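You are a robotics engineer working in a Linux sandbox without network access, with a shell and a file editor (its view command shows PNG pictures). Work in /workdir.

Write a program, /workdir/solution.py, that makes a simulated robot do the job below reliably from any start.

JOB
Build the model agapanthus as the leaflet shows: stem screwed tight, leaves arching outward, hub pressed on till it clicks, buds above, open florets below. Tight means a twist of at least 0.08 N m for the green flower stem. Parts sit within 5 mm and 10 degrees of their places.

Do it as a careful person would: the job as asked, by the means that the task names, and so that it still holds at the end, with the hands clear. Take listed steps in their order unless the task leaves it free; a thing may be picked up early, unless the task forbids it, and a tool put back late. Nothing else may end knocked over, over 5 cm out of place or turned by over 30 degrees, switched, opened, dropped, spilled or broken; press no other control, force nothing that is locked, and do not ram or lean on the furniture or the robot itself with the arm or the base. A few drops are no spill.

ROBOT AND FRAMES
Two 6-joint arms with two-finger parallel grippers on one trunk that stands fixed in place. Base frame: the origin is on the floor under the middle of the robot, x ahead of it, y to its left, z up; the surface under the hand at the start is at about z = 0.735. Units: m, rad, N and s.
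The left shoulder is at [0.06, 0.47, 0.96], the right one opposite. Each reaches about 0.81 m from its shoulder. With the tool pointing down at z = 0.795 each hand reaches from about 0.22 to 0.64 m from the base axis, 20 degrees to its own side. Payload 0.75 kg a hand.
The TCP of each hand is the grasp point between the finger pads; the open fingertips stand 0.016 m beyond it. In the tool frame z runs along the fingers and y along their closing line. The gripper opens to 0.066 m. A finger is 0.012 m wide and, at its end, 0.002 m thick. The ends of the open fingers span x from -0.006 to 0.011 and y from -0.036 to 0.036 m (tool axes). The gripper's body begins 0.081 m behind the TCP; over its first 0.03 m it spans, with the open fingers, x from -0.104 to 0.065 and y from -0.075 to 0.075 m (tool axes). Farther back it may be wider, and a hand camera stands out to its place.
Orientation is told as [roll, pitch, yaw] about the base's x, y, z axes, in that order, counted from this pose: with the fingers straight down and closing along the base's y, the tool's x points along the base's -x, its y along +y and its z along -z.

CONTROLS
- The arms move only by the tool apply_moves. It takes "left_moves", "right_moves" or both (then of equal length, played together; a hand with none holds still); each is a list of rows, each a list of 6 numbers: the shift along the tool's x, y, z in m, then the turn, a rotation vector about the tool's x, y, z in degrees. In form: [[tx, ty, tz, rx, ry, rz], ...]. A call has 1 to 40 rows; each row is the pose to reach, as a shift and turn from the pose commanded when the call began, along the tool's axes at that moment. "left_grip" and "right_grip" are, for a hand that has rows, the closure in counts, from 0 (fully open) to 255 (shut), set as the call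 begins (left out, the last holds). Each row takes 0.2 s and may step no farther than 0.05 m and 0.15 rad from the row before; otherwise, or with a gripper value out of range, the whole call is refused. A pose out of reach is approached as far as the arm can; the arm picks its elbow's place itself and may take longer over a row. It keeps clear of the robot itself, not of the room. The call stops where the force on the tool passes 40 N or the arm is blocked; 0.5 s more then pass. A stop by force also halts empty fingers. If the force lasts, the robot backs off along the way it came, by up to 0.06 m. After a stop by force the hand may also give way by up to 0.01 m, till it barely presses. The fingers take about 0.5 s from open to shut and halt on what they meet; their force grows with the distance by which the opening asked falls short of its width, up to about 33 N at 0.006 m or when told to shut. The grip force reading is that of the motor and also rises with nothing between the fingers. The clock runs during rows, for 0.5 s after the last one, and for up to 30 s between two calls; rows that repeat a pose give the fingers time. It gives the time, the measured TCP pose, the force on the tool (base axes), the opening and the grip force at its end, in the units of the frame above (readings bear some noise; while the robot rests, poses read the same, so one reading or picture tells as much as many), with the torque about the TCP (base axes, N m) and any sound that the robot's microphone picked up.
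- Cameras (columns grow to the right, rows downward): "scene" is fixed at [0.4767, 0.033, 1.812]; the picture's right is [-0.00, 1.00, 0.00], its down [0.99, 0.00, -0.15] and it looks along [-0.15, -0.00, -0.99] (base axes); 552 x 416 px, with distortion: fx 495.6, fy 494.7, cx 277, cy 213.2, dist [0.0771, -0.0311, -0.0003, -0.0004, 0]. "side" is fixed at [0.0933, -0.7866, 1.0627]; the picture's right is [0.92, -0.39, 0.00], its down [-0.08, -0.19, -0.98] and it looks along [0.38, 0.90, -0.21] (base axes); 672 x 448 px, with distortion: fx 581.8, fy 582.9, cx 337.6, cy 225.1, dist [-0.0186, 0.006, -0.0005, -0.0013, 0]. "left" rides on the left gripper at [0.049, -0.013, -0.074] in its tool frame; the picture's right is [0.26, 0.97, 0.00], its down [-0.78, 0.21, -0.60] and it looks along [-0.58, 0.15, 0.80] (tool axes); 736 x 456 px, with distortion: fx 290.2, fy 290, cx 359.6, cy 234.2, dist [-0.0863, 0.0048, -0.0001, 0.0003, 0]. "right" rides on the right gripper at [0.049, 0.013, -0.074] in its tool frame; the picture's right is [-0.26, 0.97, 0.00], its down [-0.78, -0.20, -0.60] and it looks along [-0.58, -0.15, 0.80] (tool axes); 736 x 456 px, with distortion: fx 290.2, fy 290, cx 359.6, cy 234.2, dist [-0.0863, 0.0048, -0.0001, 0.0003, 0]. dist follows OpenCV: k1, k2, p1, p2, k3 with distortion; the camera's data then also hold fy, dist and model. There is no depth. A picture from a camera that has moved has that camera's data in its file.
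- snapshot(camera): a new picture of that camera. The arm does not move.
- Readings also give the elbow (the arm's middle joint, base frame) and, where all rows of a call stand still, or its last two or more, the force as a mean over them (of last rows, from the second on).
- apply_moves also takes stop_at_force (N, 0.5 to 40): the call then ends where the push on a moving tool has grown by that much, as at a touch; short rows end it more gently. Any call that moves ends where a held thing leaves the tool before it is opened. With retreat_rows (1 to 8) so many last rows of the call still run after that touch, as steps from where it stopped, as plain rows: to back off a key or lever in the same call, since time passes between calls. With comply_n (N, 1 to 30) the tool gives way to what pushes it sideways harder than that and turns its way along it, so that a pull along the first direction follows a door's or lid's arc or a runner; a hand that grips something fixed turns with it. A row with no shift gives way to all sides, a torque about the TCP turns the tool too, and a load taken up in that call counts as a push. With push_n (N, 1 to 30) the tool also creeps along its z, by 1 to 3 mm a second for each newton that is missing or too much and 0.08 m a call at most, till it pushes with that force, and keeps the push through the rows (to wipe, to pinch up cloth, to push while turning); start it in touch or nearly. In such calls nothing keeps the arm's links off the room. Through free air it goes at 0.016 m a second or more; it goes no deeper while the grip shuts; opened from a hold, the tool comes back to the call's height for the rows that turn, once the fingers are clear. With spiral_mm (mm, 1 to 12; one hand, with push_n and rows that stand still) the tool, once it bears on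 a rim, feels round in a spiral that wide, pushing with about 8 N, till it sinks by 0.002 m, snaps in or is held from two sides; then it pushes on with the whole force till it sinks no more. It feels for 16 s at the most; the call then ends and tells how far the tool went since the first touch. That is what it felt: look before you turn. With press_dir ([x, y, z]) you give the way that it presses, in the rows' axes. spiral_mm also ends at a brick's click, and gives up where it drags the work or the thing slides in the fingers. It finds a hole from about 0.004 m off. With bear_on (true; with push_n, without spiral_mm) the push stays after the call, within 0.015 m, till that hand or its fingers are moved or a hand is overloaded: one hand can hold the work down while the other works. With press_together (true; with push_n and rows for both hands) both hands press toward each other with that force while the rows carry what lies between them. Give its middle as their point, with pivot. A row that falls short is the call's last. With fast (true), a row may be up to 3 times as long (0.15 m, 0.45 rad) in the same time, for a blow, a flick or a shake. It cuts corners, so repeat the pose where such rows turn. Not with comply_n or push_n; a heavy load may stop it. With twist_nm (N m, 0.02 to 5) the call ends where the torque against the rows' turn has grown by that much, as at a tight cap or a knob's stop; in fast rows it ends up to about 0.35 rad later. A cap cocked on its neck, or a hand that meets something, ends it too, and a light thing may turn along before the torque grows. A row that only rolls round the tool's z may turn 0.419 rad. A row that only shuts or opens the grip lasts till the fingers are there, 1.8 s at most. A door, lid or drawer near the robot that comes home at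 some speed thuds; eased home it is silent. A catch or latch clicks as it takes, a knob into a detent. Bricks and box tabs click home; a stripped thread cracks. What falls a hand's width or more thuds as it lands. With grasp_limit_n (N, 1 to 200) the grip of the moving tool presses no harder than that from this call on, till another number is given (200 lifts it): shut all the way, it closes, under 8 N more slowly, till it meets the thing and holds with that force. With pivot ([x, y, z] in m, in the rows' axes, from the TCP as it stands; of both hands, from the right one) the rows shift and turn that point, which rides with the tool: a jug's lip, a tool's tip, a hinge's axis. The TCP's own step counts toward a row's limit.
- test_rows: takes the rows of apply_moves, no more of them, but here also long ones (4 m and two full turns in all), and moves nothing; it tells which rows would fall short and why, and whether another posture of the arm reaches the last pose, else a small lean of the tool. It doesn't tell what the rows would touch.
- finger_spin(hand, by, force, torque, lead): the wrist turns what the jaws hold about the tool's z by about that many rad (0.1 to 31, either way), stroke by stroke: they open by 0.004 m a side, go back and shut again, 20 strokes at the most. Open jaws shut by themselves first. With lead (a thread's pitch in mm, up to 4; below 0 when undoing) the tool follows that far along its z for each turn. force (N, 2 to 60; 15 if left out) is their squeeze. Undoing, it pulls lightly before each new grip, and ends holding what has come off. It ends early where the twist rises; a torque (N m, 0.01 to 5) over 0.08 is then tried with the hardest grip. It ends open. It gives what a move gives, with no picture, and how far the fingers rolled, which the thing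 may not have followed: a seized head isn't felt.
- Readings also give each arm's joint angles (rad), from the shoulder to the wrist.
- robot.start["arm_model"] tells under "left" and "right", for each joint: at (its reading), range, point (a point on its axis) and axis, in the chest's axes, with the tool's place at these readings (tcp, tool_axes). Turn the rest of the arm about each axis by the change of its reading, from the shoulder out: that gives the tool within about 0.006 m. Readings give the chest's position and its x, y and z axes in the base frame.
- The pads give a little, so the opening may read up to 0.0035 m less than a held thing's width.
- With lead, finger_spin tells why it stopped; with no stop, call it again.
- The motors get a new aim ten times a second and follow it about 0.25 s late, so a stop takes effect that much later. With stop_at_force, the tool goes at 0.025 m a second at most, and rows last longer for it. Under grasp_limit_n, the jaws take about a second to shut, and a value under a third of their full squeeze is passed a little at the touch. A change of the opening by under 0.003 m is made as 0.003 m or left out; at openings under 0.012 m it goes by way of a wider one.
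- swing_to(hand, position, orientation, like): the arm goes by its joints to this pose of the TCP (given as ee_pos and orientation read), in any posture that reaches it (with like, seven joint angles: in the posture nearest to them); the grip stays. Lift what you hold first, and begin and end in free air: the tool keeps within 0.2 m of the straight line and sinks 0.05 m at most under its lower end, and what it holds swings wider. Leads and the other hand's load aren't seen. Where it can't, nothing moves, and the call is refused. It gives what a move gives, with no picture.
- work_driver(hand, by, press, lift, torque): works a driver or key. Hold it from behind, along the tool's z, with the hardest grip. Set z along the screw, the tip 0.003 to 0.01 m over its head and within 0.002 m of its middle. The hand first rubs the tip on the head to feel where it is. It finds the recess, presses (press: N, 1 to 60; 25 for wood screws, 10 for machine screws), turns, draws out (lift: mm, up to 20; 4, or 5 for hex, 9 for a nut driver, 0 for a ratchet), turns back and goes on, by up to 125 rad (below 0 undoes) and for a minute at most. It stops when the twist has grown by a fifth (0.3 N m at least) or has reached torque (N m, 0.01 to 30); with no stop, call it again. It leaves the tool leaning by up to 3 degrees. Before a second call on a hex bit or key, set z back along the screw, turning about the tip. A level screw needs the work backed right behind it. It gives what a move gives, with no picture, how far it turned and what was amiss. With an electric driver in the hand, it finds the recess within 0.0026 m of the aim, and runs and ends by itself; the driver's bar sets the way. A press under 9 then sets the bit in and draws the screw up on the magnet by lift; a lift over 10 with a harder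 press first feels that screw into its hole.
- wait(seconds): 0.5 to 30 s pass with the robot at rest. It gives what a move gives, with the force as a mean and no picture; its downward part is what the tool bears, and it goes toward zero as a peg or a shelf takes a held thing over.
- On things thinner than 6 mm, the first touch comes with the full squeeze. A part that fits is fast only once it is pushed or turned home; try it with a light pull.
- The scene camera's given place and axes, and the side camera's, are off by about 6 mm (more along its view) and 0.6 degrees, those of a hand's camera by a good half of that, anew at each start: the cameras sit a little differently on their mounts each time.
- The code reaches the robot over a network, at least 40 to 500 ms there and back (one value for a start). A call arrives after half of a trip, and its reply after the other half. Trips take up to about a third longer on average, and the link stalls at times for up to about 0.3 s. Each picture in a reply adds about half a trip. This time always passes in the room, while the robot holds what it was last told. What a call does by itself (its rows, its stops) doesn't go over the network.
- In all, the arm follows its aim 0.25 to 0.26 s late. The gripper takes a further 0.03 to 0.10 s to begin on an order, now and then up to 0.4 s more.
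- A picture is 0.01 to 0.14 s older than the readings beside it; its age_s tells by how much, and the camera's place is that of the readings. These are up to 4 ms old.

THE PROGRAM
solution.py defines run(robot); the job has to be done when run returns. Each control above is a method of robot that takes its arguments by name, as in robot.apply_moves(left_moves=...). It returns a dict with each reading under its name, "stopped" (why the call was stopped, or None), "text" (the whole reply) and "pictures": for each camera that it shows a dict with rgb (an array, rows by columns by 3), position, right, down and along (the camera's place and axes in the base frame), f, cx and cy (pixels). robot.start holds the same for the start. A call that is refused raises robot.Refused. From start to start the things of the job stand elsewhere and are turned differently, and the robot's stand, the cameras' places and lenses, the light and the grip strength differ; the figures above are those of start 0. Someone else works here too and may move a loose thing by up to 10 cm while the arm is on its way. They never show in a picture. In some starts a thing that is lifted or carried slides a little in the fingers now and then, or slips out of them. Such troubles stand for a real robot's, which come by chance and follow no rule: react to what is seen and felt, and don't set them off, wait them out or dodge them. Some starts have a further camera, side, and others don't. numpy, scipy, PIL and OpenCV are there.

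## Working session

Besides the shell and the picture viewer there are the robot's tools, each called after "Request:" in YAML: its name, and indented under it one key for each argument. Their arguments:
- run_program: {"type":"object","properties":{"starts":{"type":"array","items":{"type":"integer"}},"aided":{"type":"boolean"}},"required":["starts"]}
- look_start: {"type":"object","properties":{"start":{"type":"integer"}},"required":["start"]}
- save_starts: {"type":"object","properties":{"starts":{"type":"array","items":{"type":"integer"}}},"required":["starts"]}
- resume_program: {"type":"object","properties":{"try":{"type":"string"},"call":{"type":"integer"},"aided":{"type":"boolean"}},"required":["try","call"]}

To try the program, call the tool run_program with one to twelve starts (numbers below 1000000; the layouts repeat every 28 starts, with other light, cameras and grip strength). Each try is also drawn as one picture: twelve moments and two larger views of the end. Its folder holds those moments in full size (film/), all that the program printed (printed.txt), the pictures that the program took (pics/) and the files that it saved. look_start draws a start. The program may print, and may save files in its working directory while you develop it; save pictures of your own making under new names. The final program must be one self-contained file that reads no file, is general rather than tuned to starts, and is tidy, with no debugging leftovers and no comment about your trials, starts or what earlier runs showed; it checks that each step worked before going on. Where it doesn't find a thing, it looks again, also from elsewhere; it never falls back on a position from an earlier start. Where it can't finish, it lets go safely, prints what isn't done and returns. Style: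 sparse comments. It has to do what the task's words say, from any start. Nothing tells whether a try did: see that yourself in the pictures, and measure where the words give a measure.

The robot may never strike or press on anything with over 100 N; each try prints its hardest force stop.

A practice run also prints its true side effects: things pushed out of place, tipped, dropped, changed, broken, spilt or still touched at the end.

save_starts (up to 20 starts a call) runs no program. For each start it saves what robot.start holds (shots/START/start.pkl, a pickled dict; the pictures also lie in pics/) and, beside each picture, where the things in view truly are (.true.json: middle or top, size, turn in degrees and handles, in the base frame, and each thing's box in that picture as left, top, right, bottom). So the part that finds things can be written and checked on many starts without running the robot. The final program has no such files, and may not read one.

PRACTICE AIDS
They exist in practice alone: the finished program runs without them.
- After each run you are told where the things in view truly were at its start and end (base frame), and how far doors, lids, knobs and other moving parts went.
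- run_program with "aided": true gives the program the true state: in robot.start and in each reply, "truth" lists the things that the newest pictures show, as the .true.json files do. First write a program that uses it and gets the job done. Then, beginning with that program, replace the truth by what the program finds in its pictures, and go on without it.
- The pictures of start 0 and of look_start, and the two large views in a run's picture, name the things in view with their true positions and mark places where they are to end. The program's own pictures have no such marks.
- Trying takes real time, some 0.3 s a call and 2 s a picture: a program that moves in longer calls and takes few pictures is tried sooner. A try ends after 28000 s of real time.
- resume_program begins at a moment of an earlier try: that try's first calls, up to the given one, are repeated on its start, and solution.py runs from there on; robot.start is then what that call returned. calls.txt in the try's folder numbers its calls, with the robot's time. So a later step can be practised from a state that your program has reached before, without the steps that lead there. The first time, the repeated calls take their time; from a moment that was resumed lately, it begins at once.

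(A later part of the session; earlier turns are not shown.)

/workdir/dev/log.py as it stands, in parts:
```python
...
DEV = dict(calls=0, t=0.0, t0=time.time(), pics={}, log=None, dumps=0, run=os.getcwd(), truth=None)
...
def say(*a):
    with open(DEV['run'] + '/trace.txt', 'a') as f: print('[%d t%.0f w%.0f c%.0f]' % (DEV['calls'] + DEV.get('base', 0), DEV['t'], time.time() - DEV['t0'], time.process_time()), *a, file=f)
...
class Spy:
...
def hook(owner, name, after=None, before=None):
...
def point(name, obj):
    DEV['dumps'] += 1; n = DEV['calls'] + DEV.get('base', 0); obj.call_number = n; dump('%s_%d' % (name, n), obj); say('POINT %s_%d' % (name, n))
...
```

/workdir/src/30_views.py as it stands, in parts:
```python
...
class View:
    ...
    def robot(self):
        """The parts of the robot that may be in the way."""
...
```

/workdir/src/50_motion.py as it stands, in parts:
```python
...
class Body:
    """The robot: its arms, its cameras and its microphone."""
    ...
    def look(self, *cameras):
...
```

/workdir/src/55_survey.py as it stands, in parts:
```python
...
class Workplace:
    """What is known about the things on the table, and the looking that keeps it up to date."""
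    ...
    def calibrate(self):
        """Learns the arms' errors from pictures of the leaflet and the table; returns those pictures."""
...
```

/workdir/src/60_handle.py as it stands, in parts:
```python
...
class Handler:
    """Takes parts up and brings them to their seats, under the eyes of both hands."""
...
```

```bash
cd /workdir && cat src/50_motion.py src/55_survey.py src/60_handle.py
```

```text
# ------------------------------------------------------------------ motion

OPEN = 0.0659
STIFFNESS = np.array([43.0, 265, 227, 78, 37, 10.4])


class Arm:
    """One arm. Its joints sag and stick, so what it is told (its aim) is kept apart from where it is (q)."""
    SAG = np.array([0, 45, 18, 78, 40, 0]) / 1000
    STICKING = np.array([2.5, 8.5, 8, 3, 5, 4.5]) / 1000
    STICKING_UNDER_LOAD = np.array([0, 19, 0, 0, 0, 0]) / 1000
    LEAST_TURN = np.array([0.7, 2, 2, 2, 2, 2]) / 1000

    def __init__(self, body, hand):
        self.body, self.hand, self.calibration = body, hand, body.rig.arms[hand]
        self.q = self.aim = self.opening = self.force = self.torque = self.load = None
        self.aim_known = False
        self.bias, self.correction = np.zeros(6), np.eye(4)

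    @property
    def other(self):
        return self.body.arms[OTHER[self.hand]]

    @property
    def tool(self):
        return self.correction @ self.calibration.tool(self.q)

    def joints(self, T):
        return self.calibration.joints(inv(self.correction) @ T)

    def balls(self, opening=None):
        balls = hand_balls(self.opening if opening is None else opening)
        return balls if self.load is None else np.r_[balls, load_balls(self.load.kind, self.load.T)]

    def cloud(self, q=None):
        """Points on the arm and its load, as it stands or at the joint angles q."""
        q = self.q if q is None else q
        tool = self.calibration.tool(q)
        meshes = arm_meshes(self.hand, q + self.calibration.zeros, tool, self.opening)
        meshes += [(self.load.mesh, tool @ self.load.T)] if self.load else []
        return np.concatenate([carry(T, mesh.skin) for mesh, T in meshes])

    def lag(self, q, way):
        """How far beyond their aim the joints come to rest after turning in the directions `way`."""
        tool, elbow, wrist = chain(self.hand, q[..., None, :] + 1e-5 * np.eye(7, 6))
        height = 0.35 * elbow[..., 2] + 0.55 * wrist[..., 2] + 0.45 * tool[..., 2, 3]
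        load = (height[..., 6:] - height[..., :6]) / 1e-5
        return self.bias + self.SAG * load - (self.STICKING + self.STICKING_UNDER_LOAD * np.abs(load)) * way

    def lose_aim(self):
        self.aim, self.aim_known = self.q - np.clip(0, self.lag(self.q, 1), self.lag(self.q, -1)), False

    def send(self, aims, **options):
        """Runs through joint aims, with further rows where they lie too far apart."""
        aims = np.r_[[self.aim], aims]
        while True:
            poses = fk(self.hand, aims)
            steps = twist_to(poses[:-1], poses[1:])
            long = np.nonzero((norm(steps[:, :3], axis=1) > 0.148) | (norm(steps[:, 3:], axis=1) > 0.049))[0]
            if not len(long):
                break
            aims = np.insert(aims, long + 1, (aims[long] + aims[long + 1]) / 2, 0)
        for first in range(1, len(aims), 40):
            rows = twist_to(np.eye(4), inv(poses[first - 1]) @ poses[first:first + 40])
            options[self.hand + '_moves'] = np.c_[rows[:, 3:], np.degrees(rows[:, :3])].tolist()
            reply = self.body.call('apply_moves', **options)
            self.aim = aims[first:first + 40][-1]
            trouble = reply['stopped'] or next((reply[key] for key in reply if 'out of reach' in key), None)
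            if trouble:
                self.lose_aim()
                raise Failure('the %s arm stopped: %s' % (self.hand, trouble))

    def regain_aim(self):
        T = fk(self.hand, self.aim)
        self.body.call('swing_to', hand=self.hand, position=T[:3, 3].tolist(), like=np.insert(self.aim, 2, 0).tolist(),
                       orientation=Rotation.from_matrix(T[:3, :3] @ DOWN).as_euler('xyz').tolist())
        self.aim_known = True

    def travel(self, goal, room):
        """Goes to the joint angles `goal` by a free way, the more slowly the closer things are."""
        route = Route(room, self.calibration, (self.q, goal), self.balls())
        path = route.path(self.body.rng)
        gaps, poses = route.gaps(path), fk(self.hand, np.r_[[self.q], path])
        steps = twist_to(poses[:-1], poses[1:])
        pace = np.clip(gaps / HORIZON, 0.25, 1) ** 1.3
        rows = np.r_[0, np.cumsum(np.maximum(norm(steps[:, :3], axis=1) / 0.13, norm(steps[:, 3:], axis=1) / 0.04) / pace)]
        marks = np.linspace(0, rows[-1], 2 + int(rows[-1]))
        marks = np.r_[marks[:-1], marks[-1] - marks[1] * np.array([0.4, 0.1, 0])]
        path = np.stack([np.interp(marks, rows, joint) for joint in np.r_[[self.q], path].T], 1)
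        aims = path[1:] - self.lag(path[1:], np.tanh(np.diff(path, axis=0) / np.diff(marks)[:, None].clip(1e-6) / 0.002))
        if not self.aim_known:
            freest = np.interp(marks[1:], rows[1:], gaps).argmax()
            self.send(aims[:freest + 1])
            self.regain_aim()
            aims = aims[freest:]
        self.send(np.r_[aims, aims[-1:], [goal - self.lag(goal, 0)]])
        self.bias, self.correction = np.zeros(6), np.eye(4)

    def drive(self, path, learning=0.0, force=(0, 0, 0), point=PAD, **options):
        """Follows a short joint path, while a point of the tool pushes with a force."""
        torques = jacobian(self.hand, self.q + self.calibration.zeros).T @ np.r_[np.cross(self.tool[:3, :3] @ point, force), force]
        way = np.clip(np.diff(np.r_[[self.q], path], axis=0) * len(path) / self.LEAST_TURN, -1, 1)
        self.send(path - self.lag(path, way) + torques / STIFFNESS, **options)
        self.bias = np.clip(self.bias + learning * np.clip(self.q - path[-1], -0.006, 0.006), -0.012, 0.012)

    def step(self, goal, stride=0.0025, **manner):
        """Moves the tool straight to a pose nearby."""
        twist = twist_to(self.tool, goal)
        count = 1 + int(max(norm(twist[3:]), 0.08 * norm(twist[:3])) / stride)
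        path = self.joints(nudged(self.tool, np.linspace(0, 1, count + 1)[1:, None] * twist))[0]
        self.drive(self.q + wrap(path - self.q), **manner)

    def turns_for(self, moves, point, joints):
        """Small turns of some of the joints that shift a point of the tool."""
        J = jacobian(self.hand, self.q + self.calibration.zeros)
        J = np.r_[0.03 * J[:3], J[3:] - skew(self.tool[:3, :3] @ point) @ J[:3]] * joints
        return moves @ np.linalg.pinv(J)[:, 3:].T

    def nudge(self, move, point=PAD, learning=0.3):
        """Shifts a point of the tool by a few millimetres without the shoulder, which sticks the most."""
        goal = self.q + self.turns_for(move, point, [1, 0, 1, 1, 1, 1])
        self.drive(np.linspace(self.q, goal, 2 + int(norm(move) / 0.0025))[1:], learning)

    def roll(self, by, centre, **manner):
        """Turns the upright hand about its pads, which stay over a centre."""
        path = self.q + np.linspace(0, SIDE[self.hand] * by, 2 + int(abs(by) / 0.14))[1:, None] * np.eye(6)[5]
        misses = centre - carry(self.correction @ self.calibration.tool(path), PAD)
        self.drive(path + self.turns_for(misses * [1, 1, 0], PAD, [1, 0, 0, 1, 1, 0]), **manner)

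    def reach(self, goal, tolerance=0.001, point=PAD, tries=8, stride=0.0025):
        """Brings a point of the tool to where the pose `goal` puts it; returns how far off it stays."""
        for _ in range(tries):
            miss = carry(goal, point) - carry(self.tool, point)
            if norm(miss) > 0.0045 or norm(twist_to(self.tool, goal)[:3]) > 0.04:
                self.step(goal, stride, learning=0.15)
            elif norm(miss) > tolerance:
                self.nudge(0.8 * miss, point)
        return norm(carry(goal, point) - carry(self.tool, point))

    def grip(self, opening, **options):
        counts = int(np.clip(round(255 * (1 - opening / OPEN)), 0, 255))
        if abs(opening - self.opening) > 0.001 or not opening:
            self.send([self.aim], **{self.hand + '_grip': counts}, **options)


class Body:
    """The robot: its arms, its cameras and its microphone."""

    def __init__(self, robot):
        self.robot, self.rng = robot, np.random.default_rng(0)
        pictures = robot.start['pictures']
        self.mounts = {hand: inv(read_pose(robot.start, hand)) @ given_pose(pictures[hand]) for hand in HANDS}
        self.rig = Rig(self.mounts)
        self.arms = {hand: Arm(self, hand) for hand in HANDS}
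        self.fixed = {name: Station((0.012, 0.008), given_pose(pictures[name])) for name in pictures if name not in HANDS}
        self.sounds = []
        self.read(robot.start)
        for arm in self.arms.values():
            arm.lose_aim()

    def read(self, reply):
        for hand, arm in self.arms.items():
            arm.q, arm.opening = read_joints(reply, hand), reply[hand + '_opening']
            arm.force, arm.torque = np.array(reply[hand + '_force']), np.array(reply[hand + '_ft_torque'])
        self.sounds += [str(value) for key, value in reply.items() if 'sound' in key or 'hear' in key]

    def call(self, control, **arguments):
        try:
            reply = getattr(self.robot, control)(**arguments)
        except self.robot.Refused as refusal:
            raise Failure('%s was refused: %s' % (control, refusal)) from None
        if 'left_ee_pos' in reply:
            self.read(reply)
        return reply

    def look(self, *cameras):
        pictures = {name: self.call('snapshot', camera=name)['pictures'][name] for name in cameras}
        stations = dict(self.fixed)
        for hand, arm in self.arms.items():
            if hand in pictures:
                arm.q = sharpened(hand, arm.q, given_pose(pictures[hand]) @ inv(self.mounts[hand]))
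            stations[hand] = Station((0.0015, 0.0005), calibration=arm.calibration, q=arm.q)
        openings = {hand: arm.opening for hand, arm in self.arms.items()}
        return [View(picture, name, stations, openings) for name, picture in pictures.items()]


# ------------------------------------------------------------------ survey

KIT = {BOARD: 1, RACK: 1, PLINTH: 1, STEM: 1, LEAF: 4, BUD: 6, HUB: 1, FLORET: 5}
HOMES = {STEM: (RACK, RACK_PEGS), LEAF: (RACK, RACK_SLOTS), BUD: (BOARD, BOARD_HOLES)}
PARKED = np.array([-0.15, -0.35, 1.75, 0, 1.35, 0])


class Workplace:
    """What is known about the things on the table, and the looking that keeps it up to date."""

    def __init__(self, body):
        self.body, self.rig, self.arms, self.rng = body, body.rig, body.arms, body.rng
        self.things = []

    def all(self, kind):
        return [thing for thing in self.things if thing.kind is kind]

    def one(self, kind):
        if not self.all(kind):
            raise Failure('the %s was not found' % kind.name)
        return self.all(kind)[0]

    def missing(self):
        return [kind for kind, count in KIT.items() if len(self.all(kind)) < count]

    def room(self, arm=None, without=(), more=()):
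        """The obstacles; for an arm, with the other arm among them. What is still unknown is given a wide berth."""
        clouds = [carry(thing.T, thing.mesh.skin) for thing in self.things if not thing.holder and thing not in without]
        if arm is not None:
            clouds.append(arm.other.cloud())
        if not self.all(BENCH):
            clouds.append(grid((0.58,), np.arange(-0.7, 0.7, 0.015), np.arange(TABLE, 1.6, 0.015)))
        return Room(clouds + list(more), TABLE if self.all(PLINTH) and self.all(RACK) else TABLE + 0.17)

    def park(self, arm):
        if distance(arm.q, PARKED) > 0.03:
            arm.travel(PARKED, self.room(arm))

    def tour(self, arm, targets, distances, count, lowest):
        """Pictures of the targets from postures that differ widely."""
        room = self.room(arm)
        q, _ = viewpoints(arm.calibration, targets, distances, self.rng, 4000, lowest)
        q = q[(np.abs(q[:, 3]) < 1.7) & (np.abs(q[:, 5]) < 2.3)][:300]
        q = q[room.arm_clearance(arm.calibration, q, arm.balls()) >= HORIZON - 1e-3]
        stops, views = list(q[spread_out(q * [3, 3, 3, 1, 2, 0.7], count)]) if len(q) else [], []
        while stops:
            try:
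                arm.travel(stops.pop(np.argmin(distance(np.array(stops), arm.q))), room)
            except Failure:
                continue
            views += self.body.look(arm.hand)
        return views

    def calibrate(self):
        """Learns the arms' errors from pictures of the leaflet and the table; returns those pictures."""
        views, untied = [], set(HANDS)
        for arm in self.arms.values():
            self.park(arm)
        for _ in range(3):
            for hand, arm in self.arms.items():
                views += self.tour(arm, [0.62, 0.05, TABLE + 0.1], (0.24, 0.45), 8, 0.3)
                if hand in untied and fit_mount(self.rig, self.body.look(hand)[0]):
                    untied.remove(hand)
                for x, y in ((0.45, 0.08), (0.6, 0.38), (0.33, 0.33)):
                    views += self.peek(arm, [x, 0.07 - SIDE[hand] * y, TABLE], (0.28, 0.36), 0.8)
                self.park(arm)
            for view in views:
                vars(view).pop('free', None)
                for station in view.stations.values():
                    station.refresh()
            landmarks = Landmarks(views)
            fitting = landmarks.adjust(self.rig)
            if all(sum(n >= 25 for n, view in zip(fitting, views) if view.name == hand) >= 6 for hand in HANDS):
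                bench = find_bench(landmarks.points)
                if bench and not untied:
                    self.rig.keep()
                    self.things.append(bench)
                    return views
        raise Failure('the arms could not be calibrated')

    def peek(self, arm, target, distances, lowest):
        """A picture of the target from a posture near the present one; none if it can't be had."""
        room = self.room(arm)
        q, _ = viewpoints(arm.calibration, target, distances, self.rng, 400, lowest)
        q = q[np.argsort(distance(q, arm.q))[:60]]
        for goal in q[room.arm_clearance(arm.calibration, q, arm.balls()) > 0.025][:2]:
            try:
                arm.travel(goal, room)
                return self.body.look(arm.hand)
            except Failure:
                continue
        return []

    def search(self, views):
        """Adds whatever is missing and shows in the views."""
        for kind in self.missing():
            if kind in (BOARD, RACK, PLINTH):
                self.things += filter(None, [find_stand(self.rig, kind, views, self.things)])
            elif kind in HOMES:
                for stand in self.all(HOMES[kind][0]):
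                    found = find_at(self.rig, kind, stand.T @ HOMES[kind][1], views, self.things)
                    self.things += found[:KIT[kind] - len(self.all(kind))]
        for kind in (FLORET, BUD, HUB, STEM, LEAF):
            while kind in self.missing() and (part := find_part(self.rig, kind, views, self.things, self.rng)):
                self.things.append(part)

    def survey(self):
        views = self.calibrate() + self.body.look(*self.body.fixed)
        bench = self.one(BENCH)
        fit(self.rig, {bench: STANDING * [1, 1, 0.05, 0.3, 3, 1]}, views[::-2], [], (24, 12, 6, 4))
        self.search(views)
        stands = [bench] + self.all(BOARD) + self.all(RACK) + self.all(PLINTH)
        fit(self.rig, dict.fromkeys(stands, STANDING), views, self.things, (4, 2), learn=True)
        self.rig.keep()
        for thing in self.things:
            if thing not in stands:
                settle(self.rig, thing, views, self.things, reaches=(4, 2))


# ---------------------------------------------------------------- handling

AT_REST = np.array([0.03, 0.03, 0.03, 0.002, 0.002, 0.0005])
UPRIGHT = np.array([0.002, 0.002, 0.03, 0.002, 0.002, 0.0005])
IN_HAND = np.array([0.03, 0.15, 0.03, 0.005, 0.001, 0.005])
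BACKS = (0.036, 0.016)
HOVER = 0.016


class Seat:
    """Where a part belongs: its equally good poses on the thing that takes it, and how deep it goes in."""

    def __init__(self, name, kind, base, poses, depth):
        self.name, self.kind, self.base, self.depth = name, kind, base, depth
        self.local = turned(poses, kind)
        self.part = None

    @property
    def poses(self):
        return self.base.T @ self.local

    @property
    def T(self):
        return self.base.T @ self.local[0]

    def offset(self, T):
        """How far a part at the pose T is from home: aside, along the axis, and turned."""
        local = inv(self.poses) @ T
        turn = angle(local[0, :3, 2], EZ) if self.kind.round else norm(rotvec(local[:, :3, :3]), axis=1).min()
        return norm(local[0, :2, 3]), local[0, 2, 3], turn


class Handler:
    """Takes parts up and brings them to their seats, under the eyes of both hands."""

    def __init__(self, place):
        self.place, self.body, self.rig, self.arms, self.rng = place, place.body, place.rig, place.arms, place.rng

    def takings(self, arm, thing, grips):
        poses = visits(turned(thing.T, thing.kind), np.array([grip.tool for grip in grips]), np.outer((0.02, 0.04), EZ), BACKS)
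        return Options(arm, self.place.room(without=[thing]), poses, lambda k: hand_balls(grips[k].opening))

    def placings(self, arm, seat, thing, grips):
        ways = np.outer((seat.depth / 2, seat.depth + HOVER), seat.T[:3, 2])
        poses = visits(seat.poses, np.array([grip.tool for grip in grips]), ways, BACKS)
        return Options(arm, self.place.room(without=[thing]), poses, lambda k: hand_balls(grips[k].opening))

    def make_way(self, arm, postures):
        if Room([arm.other.cloud()], 0).arm_clearance(arm.calibration, postures, arm.balls()).min() < 0.02:
            self.place.park(arm.other)

    def go(self, arm, q):
        try:
            arm.travel(q, self.place.room(arm))
        except Failure:
            self.place.park(arm.other)
            arm.travel(q, self.place.room(arm))

    def measure(self, arm, spreads, views, reaches=(10, 5, 3, 2)):
        """Fits things to views, the last of which shows the arm as it stands; returns how well each agrees."""
        outlines = fit(self.rig, spreads, views, self.place.things, reaches)
        arm.correction = views[-1].stations[arm.hand].tool @ inv(arm.calibration.tool(arm.q))
        return [agreement(outlines[thing]) for thing in spreads]

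    def watch(self, arm, mouth, postures, thing):
        """Brings the other hand's camera to where it sees a mouth and what enters it, across the arm's own line of sight."""
        watcher, axis = arm.other, mouth[:3, 2]
        watcher.grip(OPEN)
        room = self.place.room(more=[arm.cloud(q) for q in postures])
        points = carry(mouth, np.r_[grid((-0.007, 0.007), (-0.007, 0.007), (0.001,)), np.outer(np.arange(0.002, 0.04, 0.007), EZ)])
        blockers = [(t.mesh, t.T) for t in self.place.things if t is not thing and not t.holder]
        blockers += arm_meshes(arm.hand, postures[-1] + arm.calibration.zeros, arm.calibration.tool(postures[-1]), arm.opening)
        across = unit(np.cross(axis, arm.calibration.camera(postures[-1])[:3, 3] - mouth[:3, 3]))
        lowest = 0.35 if mouth[2, 3] < TABLE + 0.1 else 0.0
        q, cameras = viewpoints(watcher.calibration, points.mean(0), (0.13, 0.26), self.rng, 3000, lowest)
        sight = carry(inv(watcher.calibration.camera(watcher.q)), points.mean(0))
        if abs(sight[0]) < 0.4 * sight[2] and abs(sight[1] / sight[2] + 0.3) < 0.2:
            q, cameras = np.r_[q, [watcher.q]], np.r_[cameras, [watcher.calibration.camera(watcher.q)]]
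        rays, way = cameras[:, :3, 3] - mouth[:3, 3], distance(q, watcher.q)
        costs = 6 * norm(rays, axis=1) + 0.8 / (0.25 + np.abs(unit(rays) @ across)) + 0.5 * way + 0.2 * (way > 0)
        some = np.argsort(costs)[:250]
        some = some[room.arm_clearance(watcher.calibration, q[some], watcher.balls()) > 0.022][:60]
        if not len(some):
            raise Failure('the %s hand finds no place to watch from' % watcher.hand)
        unseen = np.array([hidden(cameras[k, :3, 3], points, blockers).mean() for k in some])
        goal = q[some[np.argmin(costs[some] + 4 * unseen)]]
        if distance(goal, watcher.q) > 0:
            self.make_way(watcher, goal)
            self.go(watcher, goal)

    def grasp(self, arm, thing, grip, postures):
        """Closes the hand on a thing, by the run of postures of one of its takings."""
        tool = inv(thing.T) @ arm.calibration.tool(postures[len(BACKS)])
        self.make_way(arm, postures)
        arm.grip(grip.opening)
        self.go(arm, postures[0])
        views = []
        for back, stride in ((0.014, 0.005), (0, 0.002)):
            views += self.body.look(arm.hand)
            if self.measure(arm, {thing: UPRIGHT if thing.kind is PLINTH else AT_REST}, views)[0] < 0.45:
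                raise Failure('the %s is not where it was' % thing.kind.name)
            arm.reach(thing.T @ tool @ shift(-back * EZ), 0.0012, tries=4, stride=stride)
        arm.grip(0, grasp_limit_n=grip.force)
        if not max(grip.width - 0.007, 0.0005) < arm.opening < grip.width + 0.003:
            raise Failure('the fingers missed the %s' % thing.kind.name)

    def lift(self, arm, thing, grip):
        thing.T, thing.holder, arm.load = inv(grip.tool), arm.hand, thing
        arm.step(shift(0.04 * EZ) @ arm.tool, 0.004)
        self.find_load(arm, self.body.look(arm.hand))

    def find_load(self, arm, views):
        """Measures how the load lies between the pads, where it may have slid and swung."""
        thing, best = arm.load, (0, None)
        slips = self.rng.normal(size=(1500, 3)) * [0.005, 0.3, 0.005] * self.rng.uniform(0.1, 2, (1500, 1))
        guesses = shift(PAD) @ spin(slips[:, 1], 1) @ shift(slips * [1, 0, 1] - PAD) @ thing.T
        likeness = Colours(views, []).likeness(thing.kind, views[0].stations[arm.hand].tool @ guesses, views)
        for thing.T in [thing.T, *guesses[np.argsort(-likeness)[:6]]]:
            score = self.measure(arm, {thing: IN_HAND}, views, (24, 12, 6, 3, 2))[0]
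            best = max(best, (score, thing.T), key=lambda pair: pair[0])
            if score > 0.7:
                break
        if best[0] < 0.45:
            raise Failure('the %s is not in the hand as expected' % thing.kind.name)
        thing.T = best[1]

    def release(self, arm, opening):
        thing, arm.load = arm.load, None
        if thing:
            thing.T, thing.holder = arm.tool @ thing.T, None
        arm.grip(opening)
        arm.step(arm.tool @ shift(-BACKS[0] * EZ), 0.004)

    def offer(self, arm, seat, grip):
        """Carries the load to just above its seat; returns which of the seat's poses it is to take."""
        thing = arm.load
        options = self.placings(arm, seat, thing, [grip._replace(tool=inv(thing.T))])
        cost, _, n = cheapest(np.zeros(1), options)
        if np.isinf(cost):
            raise Failure('the %s cannot be brought to its seat as it is held' % thing.kind.name)
        self.watch(arm, seat.T @ shift(seat.depth * EZ), options.q[0, n, ::2], thing)
        self.go(arm, options.q[0, n, -1])
        return n

    def sight(self, arm, seat):
        """Measures the load and its seat in both hands' pictures."""
        scores = self.measure(arm, {arm.load: IN_HAND, seat.base: UPRIGHT}, self.body.look(*HANDS))
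        if min(scores) < 0.4:
            raise Failure('the %s or its seat is not where it should be' % arm.load.kind.name)
        return seat.offset(arm.tool @ arm.load.T)

    def above(self, arm, seat, n, height):
        """The tool pose that holds the load at a height over its home."""
        return seat.poses[n] @ shift(height * EZ) @ inv(arm.load.T)

    def align(self, arm, seat, n, tolerance):
        self.sight(arm, seat)
        arm.reach(self.above(arm, seat, n, seat.depth + 0.007), 0.001, arm.load.T[:3, 3], 4)
        self.sight(arm, seat)
        arm.reach(self.above(arm, seat, n, seat.depth + 0.0018), tolerance, arm.load.T[:3, 3])

    def slide(self, arm, thing, spot):
        """Drags a heavy thing that the hand has gripped over the table, taking up a part of its weight."""
        start, pull = arm.tool, 1.0
        move = np.r_[spot - thing.T[:2, 3], 0]
        for _ in range(60):
            done = (arm.tool[:3, 3] - start[:3, 3]) @ unit(move)
            if done > norm(move) - 0.004:
                break
            ahead = min(0.012, norm(move) - done)
            arm.step(shift((done + ahead) * unit(move)) @ start, 0.004, force=pull * unit(move) + 5 * EZ)
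            made = (arm.tool[:3, 3] - start[:3, 3]) @ unit(move) - done
            pull = np.clip(pull + 0.7 * np.clip(1 - made / ahead, -1, 1), 0, 10)
        thing.T = shift((arm.tool[:3, 3] - start[:3, 3]) * [1, 1, 0]) @ thing.T
        arm.step(arm.tool)
```

```bash
cd /workdir && for f in dev/log.py dev/x.py dev/p2.py dev/p3.py off.py last.py fits.py mont.py ed.py build.py; do echo "### $f"; cat $f; done
```

```text
### dev/log.py


# ---- development only
import pickle, time, io, os, sys, traceback, zlib
np.set_printoptions(precision=4, suppress=True, linewidth=200)
DEV = dict(calls=0, t=0.0, t0=time.time(), pics={}, log=None, dumps=0, run=os.getcwd(), truth=None)
SHARED = {k: v for k, v in list(globals().items()) if isinstance(v, Kind)}
SHARED.update({k + '.mesh': v.mesh for k, v in list(SHARED.items())})
SHARED.update({k: v for k, v in list(globals().items()) if isinstance(v, type) and v.__module__ == Kind.__module__})
Grip.__new__.__defaults__ = (0,) * 3
IDS = {id(v): k for k, v in SHARED.items()}
class Pk(pickle.Pickler):
    def persistent_id(s, o): return 'robot' if o is DEV.get('robot', s) else IDS.get(id(o))
class Un(pickle.Unpickler):
    def persistent_load(s, k): return DEV.get('robot') if k == 'robot' else SHARED[k]
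def say(*a):
    with open(DEV['run'] + '/trace.txt', 'a') as f: print('[%d t%.0f w%.0f c%.0f]' % (DEV['calls'] + DEV.get('base', 0), DEV['t'], time.time() - DEV['t0'], time.process_time()), *a, file=f)
def dump(name, obj):
    os.makedirs(DEV['run'] + '/d', exist_ok=True); b = io.BytesIO(); Pk(b).dump(obj)
    open(DEV['run'] + '/d/%s.pkl' % name, 'wb').write(b.getvalue())
def undump(path): return Un(open(path, 'rb')).load()
def _vget(s): return {k: v for k, v in vars(s).items() if k not in ('rgb', 'maps', 'free', 'robot', 'image')}
def _vset(s, d):
    import glob
    vars(s).update(d); s.maps = {}
    s.file = sorted(glob.glob('%s/pics/*_%s.png' % (s.run, s.name)), key=lambda f: int(f.split('/')[-1].split('_')[0]))[s.number]
    s.rgb = cv2.imread(s.file)[..., ::-1].copy()
View.__getstate__, View.__setstate__ = _vget, _vset
_vinit = View.__init__
def _vi(s, picture, name, *a): _vinit(s, picture, name, *a); s.number, s.run = picture.get('number', 0), DEV['run']
View.__init__ = _vi
class Spy:
    def __init__(s, robot):
        s.r, s.start, s.Refused = robot, robot.start, robot.Refused
        DEV['log'] = open('log.pkl', 'wb'); DEV['robot'] = s
        import glob
        for f in glob.glob('pics/*.png'): c = f.split('_')[-1][:-4]; DEV['pics'][c] = DEV['pics'].get(c, 0) + 1
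    def __getattr__(s, name):
        def f(**a):
            try: r = getattr(s.r, name)(**a)
            except s.Refused as e: say('REFUSED', name, e); raise
            DEV['calls'] += 1; DEV['t'] = r.get('t', DEV['t'])
            for c, p in (r.get('pictures') or {}).items(): p['number'] = DEV['pics'].get(c, 0); DEV['pics'][c] = p['number'] + 1
            if r.get('truth'): DEV['truth'] = r['truth']
            extra = {k: v for k, v in r.items() if v and k not in ('t', 'text', 'pictures', 'truth') and not k.startswith(('left_', 'right_', 'chest', 'left joints', 'right joints'))}
            if extra: say(name, extra)
            d = {k: v for k, v in r.items() if k != 'pictures'}; d.update(call=name, args=a, n=DEV['calls']); pickle.dump(d, DEV['log']); DEV['log'].flush()
            return r
        return f
def hook(owner, name, after=None, before=None):
    get, put = (owner.__getitem__, owner.__setitem__) if isinstance(owner, dict) else (lambda n: getattr(owner, n), lambda n, v: setattr(owner, n, v))
    old = get(name)
    def f(*a, **k):
        if before: before(*a, **k)
        r = old(*a, **k)
        if after: after(r, *a, **k)
        return r
    put(name, f)
def show(t): return '%s %s z%s yaw %.0f%s' % (t.kind.name, (t.T[:3, 3] * 1e3).round(1), t.T[:3, 2].round(2), np.degrees(heading(t.T)), ' in ' + t.holder if t.holder else '')
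def restore(robot, path):
    Spy(robot); w = undump('/workdir/runs/' + path + '.pkl'); b = w.body if hasattr(w, 'body') else w.place.body; b.read(robot.start); return w
def point(name, obj):
    DEV['dumps'] += 1; n = DEV['calls'] + DEV.get('base', 0); obj.call_number = n; dump('%s_%d' % (name, n), obj); say('POINT %s_%d' % (name, n))
def resume(robot, path):
    Spy(robot); h = undump('/workdir/runs/' + path + '.pkl'); h.body.read(robot.start); DEV['base'] = getattr(h, 'call_number', 57); return h
def overlay(view, lines, scale=2, pad=40):
    uv = np.concatenate([l.uv for l in lines if l.thing.kind is not PLINTH or len(lines) == 1] + [np.zeros((0, 2))])
    if not len(uv): uv = np.array([[0, 0], view.size])
    c = (uv.min(0) + uv.max(0)) / 2; r = max(np.ptp(uv, axis=0).max() / 2 + pad, 60); scale = 240 / r
    M = np.array([[scale, 0, 240 - scale * c[0]], [0, scale, 240 - scale * c[1]]])
    im = cv2.warpAffine(view.rgb[..., ::-1], M, (480, 480), flags=cv2.INTER_CUBIC)
    for l in lines:
        X, miss = l.misses()
        for p, m, s in zip(view.project(X) * scale + M[:, 2], miss, l.strength): cv2.circle(im, tuple(np.rint(np.clip(p, -1e4, 1e4) * 8).astype(int)), 6, (0, 255, 255) if abs(m) < 1.3 and s > 0.12 else (0, 0, 255), -1, cv2.LINE_AA, 3)
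    return im
def fit_shots(r, rig, spreads, views, *a, **k):
    if not DEV.get('shots'): return
    os.makedirs(DEV['run'] + '/f', exist_ok=True); n = DEV['calls'] + DEV.get('base', 0); DEV['shot'] = DEV.get('shot', 0) + 1
    cv2.imwrite(DEV['run'] + '/f/%04d_%03d.jpg' % (n, DEV['shot']), np.hstack([overlay(v, [l for t in r for l in r[t] if l.view is v]) for v in views[-2:]]))
def traced(detail=True):
    DEV['shots'] = True; hook(globals(), 'fit', after=fit_shots)
    if detail: hook(Arm, 'drive', after=lambda r, s, path, *a, **k: say('  drive', len(path), (twist_to(fk(s.hand, path[-1]), fk(s.hand, s.q))[3:] * 1e3).round(1), s.force, s.opening, np.round(k['force'], 1) if 'force' in k else ''))
    hook(Arm, 'travel', after=lambda r, s, g, room: say('travel', s.hand, g.round(2)))
    hook(Arm, 'grip', after=lambda r, s, o, **k: o == 0 and say('grip', s.hand, s.opening))
    hook(Handler, 'measure', after=lambda r, s, arm, sp, *a, **k: say('measure', np.round(r, 2), *[show(t) for t in sp]))
    hook(Handler, 'sight', after=lambda r, s, arm, seat: say('sight aside %.1f over mouth %.1f turn %.1f' % (r[0] * 1e3, (r[1] - seat.depth) * 1e3, np.degrees(r[2]))))
### dev/x.py
def fetch(h, thing, seat, grips, hands=HANDS):
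    plans = []
    for hand in hands:
        arm = h.arms[hand]; o = h.takings(arm, thing, grips); st = [o] + ([h.placings(arm, seat, thing, grips)] if seat else [])
        c, k, n, *_ = cheapest(np.array([g.dislike for g in grips]), *st); plans.append((c, hand, k, o.q[k, n]))
    c, hand, k, q = min(plans, key=lambda p: p[0]); say('plan', show(thing), c, hand, k); assert np.isfinite(c)
    h.grasp(h.arms[hand], thing, grips[k], q); return h.arms[hand], grips[k]
### dev/p2.py
def tr(name, near):
    for t in DEV['truth'] or []:
        if name in t['name'] and norm(np.array(t['centre']) - near) < 0.04: say('TRUTH', t['name'], t['centre'], t['tilt'], t['foot_top_z'])
def run(robot):
    h = resume(robot, '026_start0/d/clicked_347'); body = h.body; w = h.place; p = w.one(PLINTH); traced(); s = w.one(STEM)
    hub = w.one(HUB); arm = h.arms['left']; seat = h.x[0]
    for tube in BUD_TUBES[:2]:
        seat = Seat('bud', BUD, hub, tube @ shift(0.015 * EZ), 0.012); grips = GRIPS[BUD]; pl = h.placings(arm, seat, None, grips)
        bud = min([b for b in w.all(BUD) if b.T[2, 3] < 0.8], key=lambda b: cheapest(np.zeros(len(grips)), h.takings(arm, b, grips), pl)[0])
        arm, grip = fetch(h, bud, seat, grips, ['left']); h.lift(arm, bud, grip)
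        n = h.offer(arm, seat, grip); h.align(arm, seat, n, 0.0005); h.sight(arm, seat); h.x = seat, n, grip; point('bud', h)
        for k in range(7):
            arm.step(h.above(arm, seat, n, seat.depth - 0.003 * (k + 1)), 0.002); r = h.sight(arm, seat); tr('bud', carry(arm.tool @ bud.T, 0.04 * EZ))
            if r[1] - seat.depth + 0.003 * (k + 1) > 0.006: break
        h.release(arm, grip.opening); h.measure(arm, {bud: LOOSE, hub: AT_REST}, body.look(*HANDS)); say(np.round(seat.offset(bud.T), 4)); tr('bud', bud.centre); point('budin', h)
### dev/p3.py
def run(robot):
    body = Body(Spy(robot)); R = []; rng = np.random.default_rng(int(robot.start['left_ee_pos'][0] * 1e4))
    for h, a in body.arms.items(): a.aim = PARKED.copy(); a.regain_aim()
    def go(goal, pace):
        a = body.arms['left']; n = 1 + int(np.abs((goal - a.aim) * LEVERS).sum() / pace); args = {}
        n = max(n, 1 + int(np.abs(goal - a.aim).sum() / 0.14))
        if n > 40: go((goal + a.aim) / 2, pace); return go(goal, pace)
        before = {h: a.q for h, a in body.arms.items()}
        for h, a in body.arms.items():
            rows = twist_to(np.eye(4), inv(fk(h, a.aim)) @ fk(h, np.linspace(a.aim, goal, n + 1)[1:])); a.aim = goal
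            args[h + '_moves'] = np.c_[rows[:, 3:], np.degrees(rows[:, :3])].tolist()
        r = body.call('apply_moves', **args)
        assert not r['stopped'] and not [k for k in r if 'reach' in k]
        R.append((pace, goal, before, {h: a.q for h, a in body.arms.items()}))
    for k in range(12):
        while True:
            q = rng.uniform([-.1, -.4, .6, -1.5, .3, -1], [0.1, 1.0, 2.5, 1.5, 1.7, 1]); T = fk('left', q)
            if 0.98 < T[2, 3] < 1.12 and 0.25 < T[0, 3] < 0.62 and T[1, 3] > 0.3 and T[2, 2] < -0.2 and chain('left', q)[2][0] < 0.55: break
        go(q, 0.04); d = rng.choice([-1, 1], 6) * [0.02, 0.04, 0.04, 0.03, 0.03, 0.03]; d[2] = -d[1]
        for s in (1, -1, 1, -1): go(q + s * d, 0.02)
    pickle.dump(R, open('R.pkl', 'wb'))
### off.py
import glob, pickle, os, time
for f in sorted(glob.glob('src/*.py')): exec(compile(open(f).read(), f, 'exec'))
from ld import load, pics, rgb as _rgb
from mont import mont
np.set_printoptions(precision=4, suppress=True, linewidth=200)
NOM = {'left': pose(rot([-0.54388, -0.41898, 1.26332]), [0.049, -0.013, -0.074]), 'right': pose(rot([-0.44805, -0.58337, 1.75938]), [0.049, 0.013, -0.074])}
def mkviews(run):
    L = load(run); rig = Rig(NOM); V = []; fixed = {}; cache = {}
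    for p in pics(L):
        r = p['reading']; st = {}
        for h in HANDS:
            if (id(r), h) not in cache: cache[id(r), h] = Station((0.001, 0.0003), calibration=rig.arms[h], q=read_joints(r, h))
            st[h] = cache[id(r), h]
        if p['name'] not in HANDS: st[p['name']] = fixed.setdefault(p['name'], Station((0.012, 0.008), given_pose(p)))
        v = View(dict(p, rgb=_rgb(p)), p['name'], st, {h: r[h + '_opening'] for h in HANDS}); v.tag = p['tag']; v.file = p['file']; v.truth = p['truth']
        V.append(v)
    return L, rig, V
def ortho(v, T, xr, yr, res=0.0005):
    g = grid(np.arange(*yr, res), np.arange(*xr, res)); X = carry(T, np.c_[g[:, 1], g[:, 0], 0 * g[:, 0]])
    uv = v.project(X).reshape(len(np.arange(*yr, res)), -1, 2).astype(np.float32)
    return cv2.remap(v.rgb, uv, None, cv2.INTER_CUBIC)[..., ::-1], cv2.remap(v.free, uv, None, cv2.INTER_NEAREST)
def calviews(run):
    L,rig,V=mkviews(run)
    HV=[v for v in V if v.name in HANDS]
    rig.mean,rig.certainty,dev,pts=pickle.load(open(f'runs/{run}/cal.pkl','rb'))
    for h,e in zip(HANDS,rig.mean.reshape(2,18)):
        rig.arms[h].set(e.copy())
        m=np.percentile([cv2.cvtColor(v.rgb,cv2.COLOR_RGB2GRAY) for v in HV if v.name==h],75,axis=0)
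        for v in HV:
            if v.name==h: v.free=cv2.erode((m>75).astype(np.uint8),np.ones((5,5)))
    for v,d in zip(HV,dev): v.station.deviation=d
    for v in V:
        for s in v.stations.values(): s.refresh()
    return L,rig,V,pts
def mosaic(V,T,xr,yr,res,near=8,gridstep=0.01):
    c=carry(T,[np.mean(xr),np.mean(yr),0])
    O=[(norm(v.T[:3,3]-c)/max(0.05,abs(unit(v.T[:3,3]-c)@T[:3,2])),ortho(v,T,xr,yr,res)) for v in V]
    O=sorted([o for o in O if o[1][1].mean()>0.6],key=lambda o:o[0])[:near]
    A=np.array([np.where(m[...,None]>0,i,np.nan) for _,(i,m) in O])
    im=np.nan_to_num(np.nanmedian(A,0)).astype(np.uint8).copy()
    ticks(im,xr,yr,res,gridstep)
    return im
def ticks(im,xr,yr,res,gs):
    for x in np.arange(np.ceil(xr[0]/gs),xr[1]/gs):
        for y in np.arange(np.ceil(yr[0]/gs),yr[1]/gs):
            cv2.circle(im,(int(round((x*gs-xr[0])/res)),int(round((y*gs-yr[0])/res))),3 if x==0 and y==0 else 2 if x%5==0 and y%5==0 else 1,(0,0,255),-1)
def calls(run):
    f=open(f'runs/{run}/log.pkl','rb'); L=[]
    while True:
        try: L.append(pickle.load(f))
        except EOFError: return L
exec(compile(open('dev/log.py').read(), 'dev/log.py', 'exec'))
def state(p): return undump('runs/' + p + '.pkl')
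### last.py
import sys, glob, cv2
from mont import mont
fs = sorted(glob.glob('runs/%s*/pics/*.png' % sys.argv[1]), key=lambda f: int(f.split('/')[-1].split('_')[0]))
fs = eval('fs[%s]' % sys.argv[2]) if ':' in sys.argv[2] else [fs[i] for i in eval('[%s]' % sys.argv[2])]
mont([cv2.imread(f) for f in fs], 3 if len(fs) > 4 else 2, 'v/a.png', 0.66 if len(fs) > 4 else 1, [f.split('/')[-1] for f in fs])
### fits.py
import sys, glob, cv2, numpy as np
from mont import mont
fs = sorted(glob.glob('runs/%s*/f/*.jpg' % sys.argv[1]) if '_' not in sys.argv[1] else glob.glob('runs/%s/f/*.jpg' % sys.argv[1]))
fs = eval('fs[%s]' % sys.argv[2]) if ':' in sys.argv[2] else [f for f in fs if int(f.split('/')[-1][:4]) in eval('[%s]' % sys.argv[2])]
ims, labels = [], []
for f in fs:
    im = cv2.imread(f)
    for k in range(im.shape[1] // 480): ims.append(im[:, 480 * k:480 * k + 480]); labels.append(f.split('/')[-1][:4])
mont(ims, min(len(ims), 4), 'v/a.png', 1 if len(ims) < 4 else 0.75, labels)
### mont.py
import sys, cv2, numpy as np
def mont(ims, cols, out, scale=1.0, labels=None):
    h=max(i.shape[0] for i in ims); w=max(i.shape[1] for i in ims)
    rows=(len(ims)+cols-1)//cols
    M=np.zeros((rows*h,cols*w,3),np.uint8)
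    for k,i in enumerate(ims):
        r,c=divmod(k,cols); M[r*h:r*h+i.shape[0],c*w:c*w+i.shape[1]]=i
        if labels: cv2.putText(M,str(labels[k]),(c*w+5,r*h+20),cv2.FONT_HERSHEY_SIMPLEX,0.6,(0,255,255),2)
    if scale!=1: M=cv2.resize(M,None,fx=scale,fy=scale,interpolation=cv2.INTER_AREA if scale<1 else cv2.INTER_CUBIC)
    cv2.imwrite(out,M)
### ed.py
def sub(path, *pairs):
    s = open(path).read()
    for a, b in zip(pairs[::2], pairs[1::2]):
        assert s.count(a) == 1, (s.count(a), a)
        s = s.replace(a, b)
    open(path, 'w').write(s)
def between(path, a, b, new):
    s = open(path).read(); assert s.count(a) == 1, (s.count(a), a)
    i = s.index(a); j = s.index(b, i + 1) if b else len(s)
    open(path, 'w').write(s[:i] + new + s[j:])
### build.py
import sys, glob
files = sorted(glob.glob('/workdir/src/*.py')) + ['/workdir/dev/%s.py' % n for n in sys.argv[1:]]
open('/workdir/solution.py', 'w').write(''.join(open(f).read() for f in files))
compile(open('/workdir/solution.py').read(), 'solution.py', 'exec')
```

```bash
cd /workdir && cat runs/008_start0/trace.txt | tail -30; ls runs; du -sh runs; df -h . | tail -1; free -m; cat shots/0/pics/000_scene.true.json | head -50
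```

```text
[101 t178 w140 c16] fine left [5.5 3.  1.1 0.6 1.  2.7] [-4.8 -2.9 -1.1  0.6  0.8  2.7] [ 0. -0.  1. -0. -5. -0.] 20
[107 t183 w143 c16] fine left [2.  1.6 0.7 1.3 2.3 1. ] [ 1.7  1.5 -0.4 -0.4 -2.3  0.9] [ 1.  1. -4. -0.  1.  0.] 19
[113 t188 w146 c16] fine left [2.2 1.  2.1 3.1 2.4 1.8] [ 1.9  0.8 -2.  -2.5 -2.  -1.6] [ 1. -0.  4. -1. -6.  3.] 20
[119 t193 w150 c16] fine left [1.5 2.7 3.4 2.  0.2 1. ] [-0.1  2.1  3.   1.9  0.1 -1. ] [ -0.   3. -10.  -1.   3.  -1.] 19
[120 t199 w154 c17] travel left [ 2. -4. -1.  2.  4. -0.]
[126 t204 w158 c17] fine left [0.3 1.  2.  2.3 3.6 0.4] [ 0.1 -0.6 -1.5 -1.8 -2.9  0.4] [-0.  2. -3.  5.  2. -5.] 20
[132 t209 w161 c17] fine left [2.6 2.2 2.7 1.7 1.9 1.4] [-2.5  2.1  2.6  1.2  1.7  1.4] [ 1. -2. -5.  2.  3.  1.] 18
[138 t214 w165 c17] fine left [0.7 1.5 1.9 2.  0.9 0.5] [-0.5 -1.2 -1.5 -1.6 -0.6  0.4] [ 0. -2.  0.  5.  1. -2.] 18
[144 t219 w169 c17] fine left [2.9 4.2 3.7 4.1 1.9 2. ] [-2.5  3.4  3.2  3.6 -0.3 -1.4] [  1.   3. -14.  10.   2. -10.] 16
[150 t224 w172 c17] fine left [5.5 4.5 4.8 3.4 0.7 0.9] [-3.9 -3.4 -4.  -2.8 -0.5 -0.1] [-0. -0.  3. -2.  0. -2.] 18
[151 t228 w175 c17] travel left [ 6. -4. -3. -2. -1.  3.]
[152 t236 w181 c18] travel right [-0. -5. -6.  1.  6.  0.]
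[158 t241 w185 c18] fine right [2.  0.9 1.2 1.3 1.3 3.3] [-1.1  0.   0.9  1.   1.1 -3.3] [ -2.   5. -11.  -0.   6.  -2.] 22
[164 t246 w189 c18] fine right [1.  5.2 3.2 3.1 3.2 3.7] [ 0.5 -5.1 -2.9 -2.8 -3.  -3.4] [-1.  0.  6.  0. -7.  1.] 25
[170 t251 w192 c18] fine right [1.5 1.1 2.2 5.2 4.  1. ] [-0.4 -0.9 -2.1  5.2  4.   0.9] [ 1. -5.  4.  1. -3.  0.] 23
[176 t256 w196 c18] fine right [1.9 1.5 1.  1.3 1.6 1.8] [-1.4 -1.5  0.9  1.3  1.6  1.6] [-1. -2. -4. -0.  2. -2.] 24
[182 t260 w199 c18] fine right [1.4 2.3 0.5 4.2 2.5 2.4] [ 0.1  2.   0.5 -4.  -2.2 -2.4] [-1. -4.  5. -1. -8.  1.] 26
[184 t272 w206 c18] travel right [ 2. -2. -6.  1.  2. -1.]
[190 t276 w210 c18] fine right [2.4 4.3 2.1 3.6 3.6 2. ] [ 2.2 -4.2  1.   3.1  3.3  1.9] [ -3.  -1. -11.   1.   8.  -0.] 24
[196 t281 w213 c19] fine right [1.7 0.8 1.2 1.3 1.5 1.5] [ 0.2 -0.3 -0.8 -0.9 -1.1 -1.4] [ 3. -2. -1. -1. -4.  2.] 24
[202 t286 w217 c19] fine right [3.  1.7 1.  0.7 1.3 1.9] [-1.7 -1.7 -0.8 -0.3 -1.2  1.9] [ 1.  1.  0.  2. -4. -1.] 22
[208 t291 w220 c19] fine right [2.1 0.4 1.1 1.1 1.8 1.3] [-1.9 -0.2  0.7  0.6  1.6  1.2] [-1.  1. -2.  2. -2. -3.] 22
[214 t296 w224 c19] fine right [2.8 2.3 2.5 1.8 1.3 1.9] [ 2.7 -1.9 -2.1 -1.1 -0.1 -1.8] [-1. -1.  6.  1. -5. -2.] 22
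[216 t309 w232 c19] travel right [  1.  14. -11. -12.   6.  10.]
[222 t314 w235 c19] fine right [4.3 3.7 2.2 0.7 3.7 1.7] [ 3.6  2.8  2.   0.4 -3.4 -0.4] [-1. -2.  1.  6. -1. -5.] 19
[228 t319 w239 c19] fine right [0.8 1.  2.8 3.5 1.  0.9] [-0.8  0.4  2.5  2.7  0.1 -0.3] [ 1. -0. -6. -0.  0. -1.] 20
[234 t324 w243 c19] fine right [3.7 2.7 1.  1.1 0.6 0.9] [-2.8 -2.1  0.3 -0.  -0.6 -0.8] [-0. -1.  3. -4. -2.  0.] 20
[240 t329 w246 c19] fine right [1.5 0.2 0.5 0.5 1.2 2. ] [-0.7  0.2  0.4  0.4  1.1  1.6] [ 0. -1. -1. -4. -1.  5.] 21
[246 t334 w249 c19] fine right [1.3 1.3 1.8 0.6 1.3 2.3] [ 0.7 -0.3  1.   0.5 -1.2 -2. ] [ 3. -1. -1. -4.  1.  5.] 20
[247 t343 w255 c19] travel right [-1. -8.  2.  5. -6. -3.]
003_start0
004_start0
004_start13
004_start6
005_start13
006_start0
006_start6
007_start0
008_start0
009_start0
010_start0
011_start0
012_start0
012_start6
012_start9
013_start0
014_start0
015_start0
016_start0
017_start0
018_start0
019_start0
020_start0
021_start0
022_start0
023_start0
024_start0
025_start0
026_start0
027_start0
365M	runs
/dev/vda        252G  2.0G   80G   3% /
               total        used        free      shared  buff/cache   available
Mem:            3984         241        3841          13          53        3743
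Swap:              0           0           0
{"time_s": 0.0, "things": [{"name": "stone plinth", "centre": [0.5, 0.041, 0.761], "size": [0.11, 0.11, 0.052], "yaw": -113.0, "tilt": 0, "foot_top_z": [0.735, 0.787], "box": [248, 268, 318, 339]}, {"name": "strap leaf", "centre": [0.375, -0.302, 0.786], "size": [0.072, 0.02, 0.095], "yaw": -90.0, "tilt": 1, "foot_top_z": [0.738, 0.834], "box": [91, 235, 109, 244]}, {"name": "strap leaf", "centre": [0.425, -0.302, 0.786], "size": [0.072, 0.02, 0.095], "yaw": -90.0, "tilt": 1, "foot_top_z": [0.738, 0.834], "box": [89, 260, 137, 271]}, {"name": "strap leaf", "centre": [0.475, -0.302, 0.786], "size": [0.072, 0.02, 0.095], "yaw": -90.0, "tilt": 1, "foot_top_z": [0.738, 0.834], "box": [87, 286, 136, 297]}, {"name": "strap leaf", "centre": [0.525, -0.302, 0.786], "size": [0.072, 0.02, 0.095], "yaw": -90.0, "tilt": 1, "foot_top_z": [0.738, 0.834], "box": [85, 311, 134, 323]}, {"name": "purple bud", "centre": [0.388, 0.398, 0.778], "size": [0.014, 0.013, 0.078], "yaw": -88.0, "tilt": 0, "foot_top_z": [0.739, 0.816], "box": [452, 244, 466, 252]}, {"name": "purple bud", "centre": [0.389, 0.333, 0.778], "size": [0.014, 0.013, 0.078], "yaw": -88.0, "tilt": 0, "foot_top_z": [0.739, 0.816], "box": [421, 245, 432, 252]}, {"name": "purple bud", "centre": [0.391, 0.268, 0.778], "size": [0.014, 0.013, 0.078], "yaw": -88.0, "tilt": 0, "foot_top_z": [0.739, 0.816], "box": [389, 247, 399, 253]}, {"name": "purple bud", "centre": [0.393, 0.203, 0.778], "size": [0.014, 0.013, 0.078], "yaw": -88.0, "tilt": 0, "foot_top_z": [0.739, 0.816], "box": [359, 247, 367, 254]}, {"name": "purple bud", "centre": [0.458, 0.4, 0.778], "size": [0.014, 0.013, 0.078], "yaw": -88.0, "tilt": 0, "foot_top_z": [0.739, 0.816], "box": [455, 279, 468, 286]}, {"name": "purple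 bud", "centre": [0.459, 0.335, 0.778], "size": [0.014, 0.013, 0.078], "yaw": -88.0, "tilt": 0, "foot_top_z": [0.739, 0.816], "box": [423, 280, 435, 287]}, {"name": "open blue floret", "centre": [0.321, 0.105, 0.745], "size": [0.036, 0.036, 0.076], "yaw": 54.0, "tilt": 78, "foot_top_z": [0.719, 0.77], "box": [296, 206, 322, 238]}, {"name": "open blue floret", "centre": [0.264, 0.162, 0.739], "size": [0.036, 0.036, 0.076], "yaw": 114.0, "tilt": 70, "foot_top_z": [0.705, 0.773], "box": [331, 180, 353, 210]}, {"name": "open blue floret", "centre": [0.414, 0.444, 0.745], "size": [0.036, 0.036, 0.076], "yaw": 82.0, "tilt": 78, "foot_top_z": [0.712, 0.777], "box": [469, 246, 488, 282]}, {"name": "open blue floret", "centre": [0.569, 0.178, 0.745], "size": [0.036, 0.036, 0.076], "yaw": -66.0, "tilt": 78, "foot_top_z": [0.715, 0.774], "box": [333, 316, 358, 354]}, {"name": "open blue floret", "centre": [0.573, 0.242, 0.745], "size": [0.036, 0.036, 0.076], "yaw": 173.0, "tilt": 78, "foot_top_z": [0.712, 0.777], "box": [362, 332, 401, 354]}]}
```

View /workdir/start0/pics/000_scene.png

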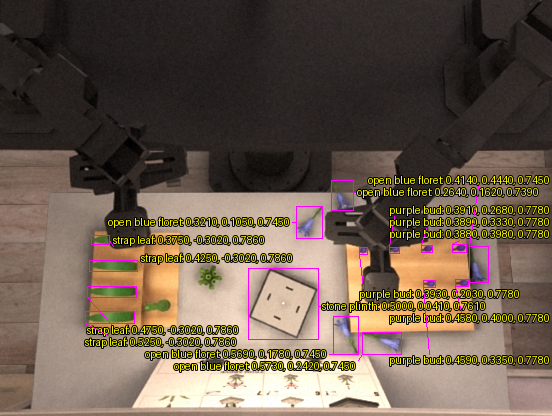

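```bash
cd /workdir && cat > dev/p2.py <<'EOF'
def run(robot):
    body = Body(Spy(robot)); w = Workplace(body); h = Handler(w)
    hook(Landmarks, 'adjust', after=lambda r, *a: say('fitting', r))
    hook(globals(), 'fit_mount', after=lambda r, *a: say('mount', r))
    h.views = w.calibrate() + body.look(*body.fixed); h.truth = robot.start['truth']
    h.views += body.look('scene'); h.truth2 = DEV['truth']; h.views.pop()
    point('views', h)
    import resource; say('mem', resource.getrusage(resource.RUSAGE_SELF).ru_maxrss / 1000)
EOF
python build.py log p2
```

```text
(no output)
```

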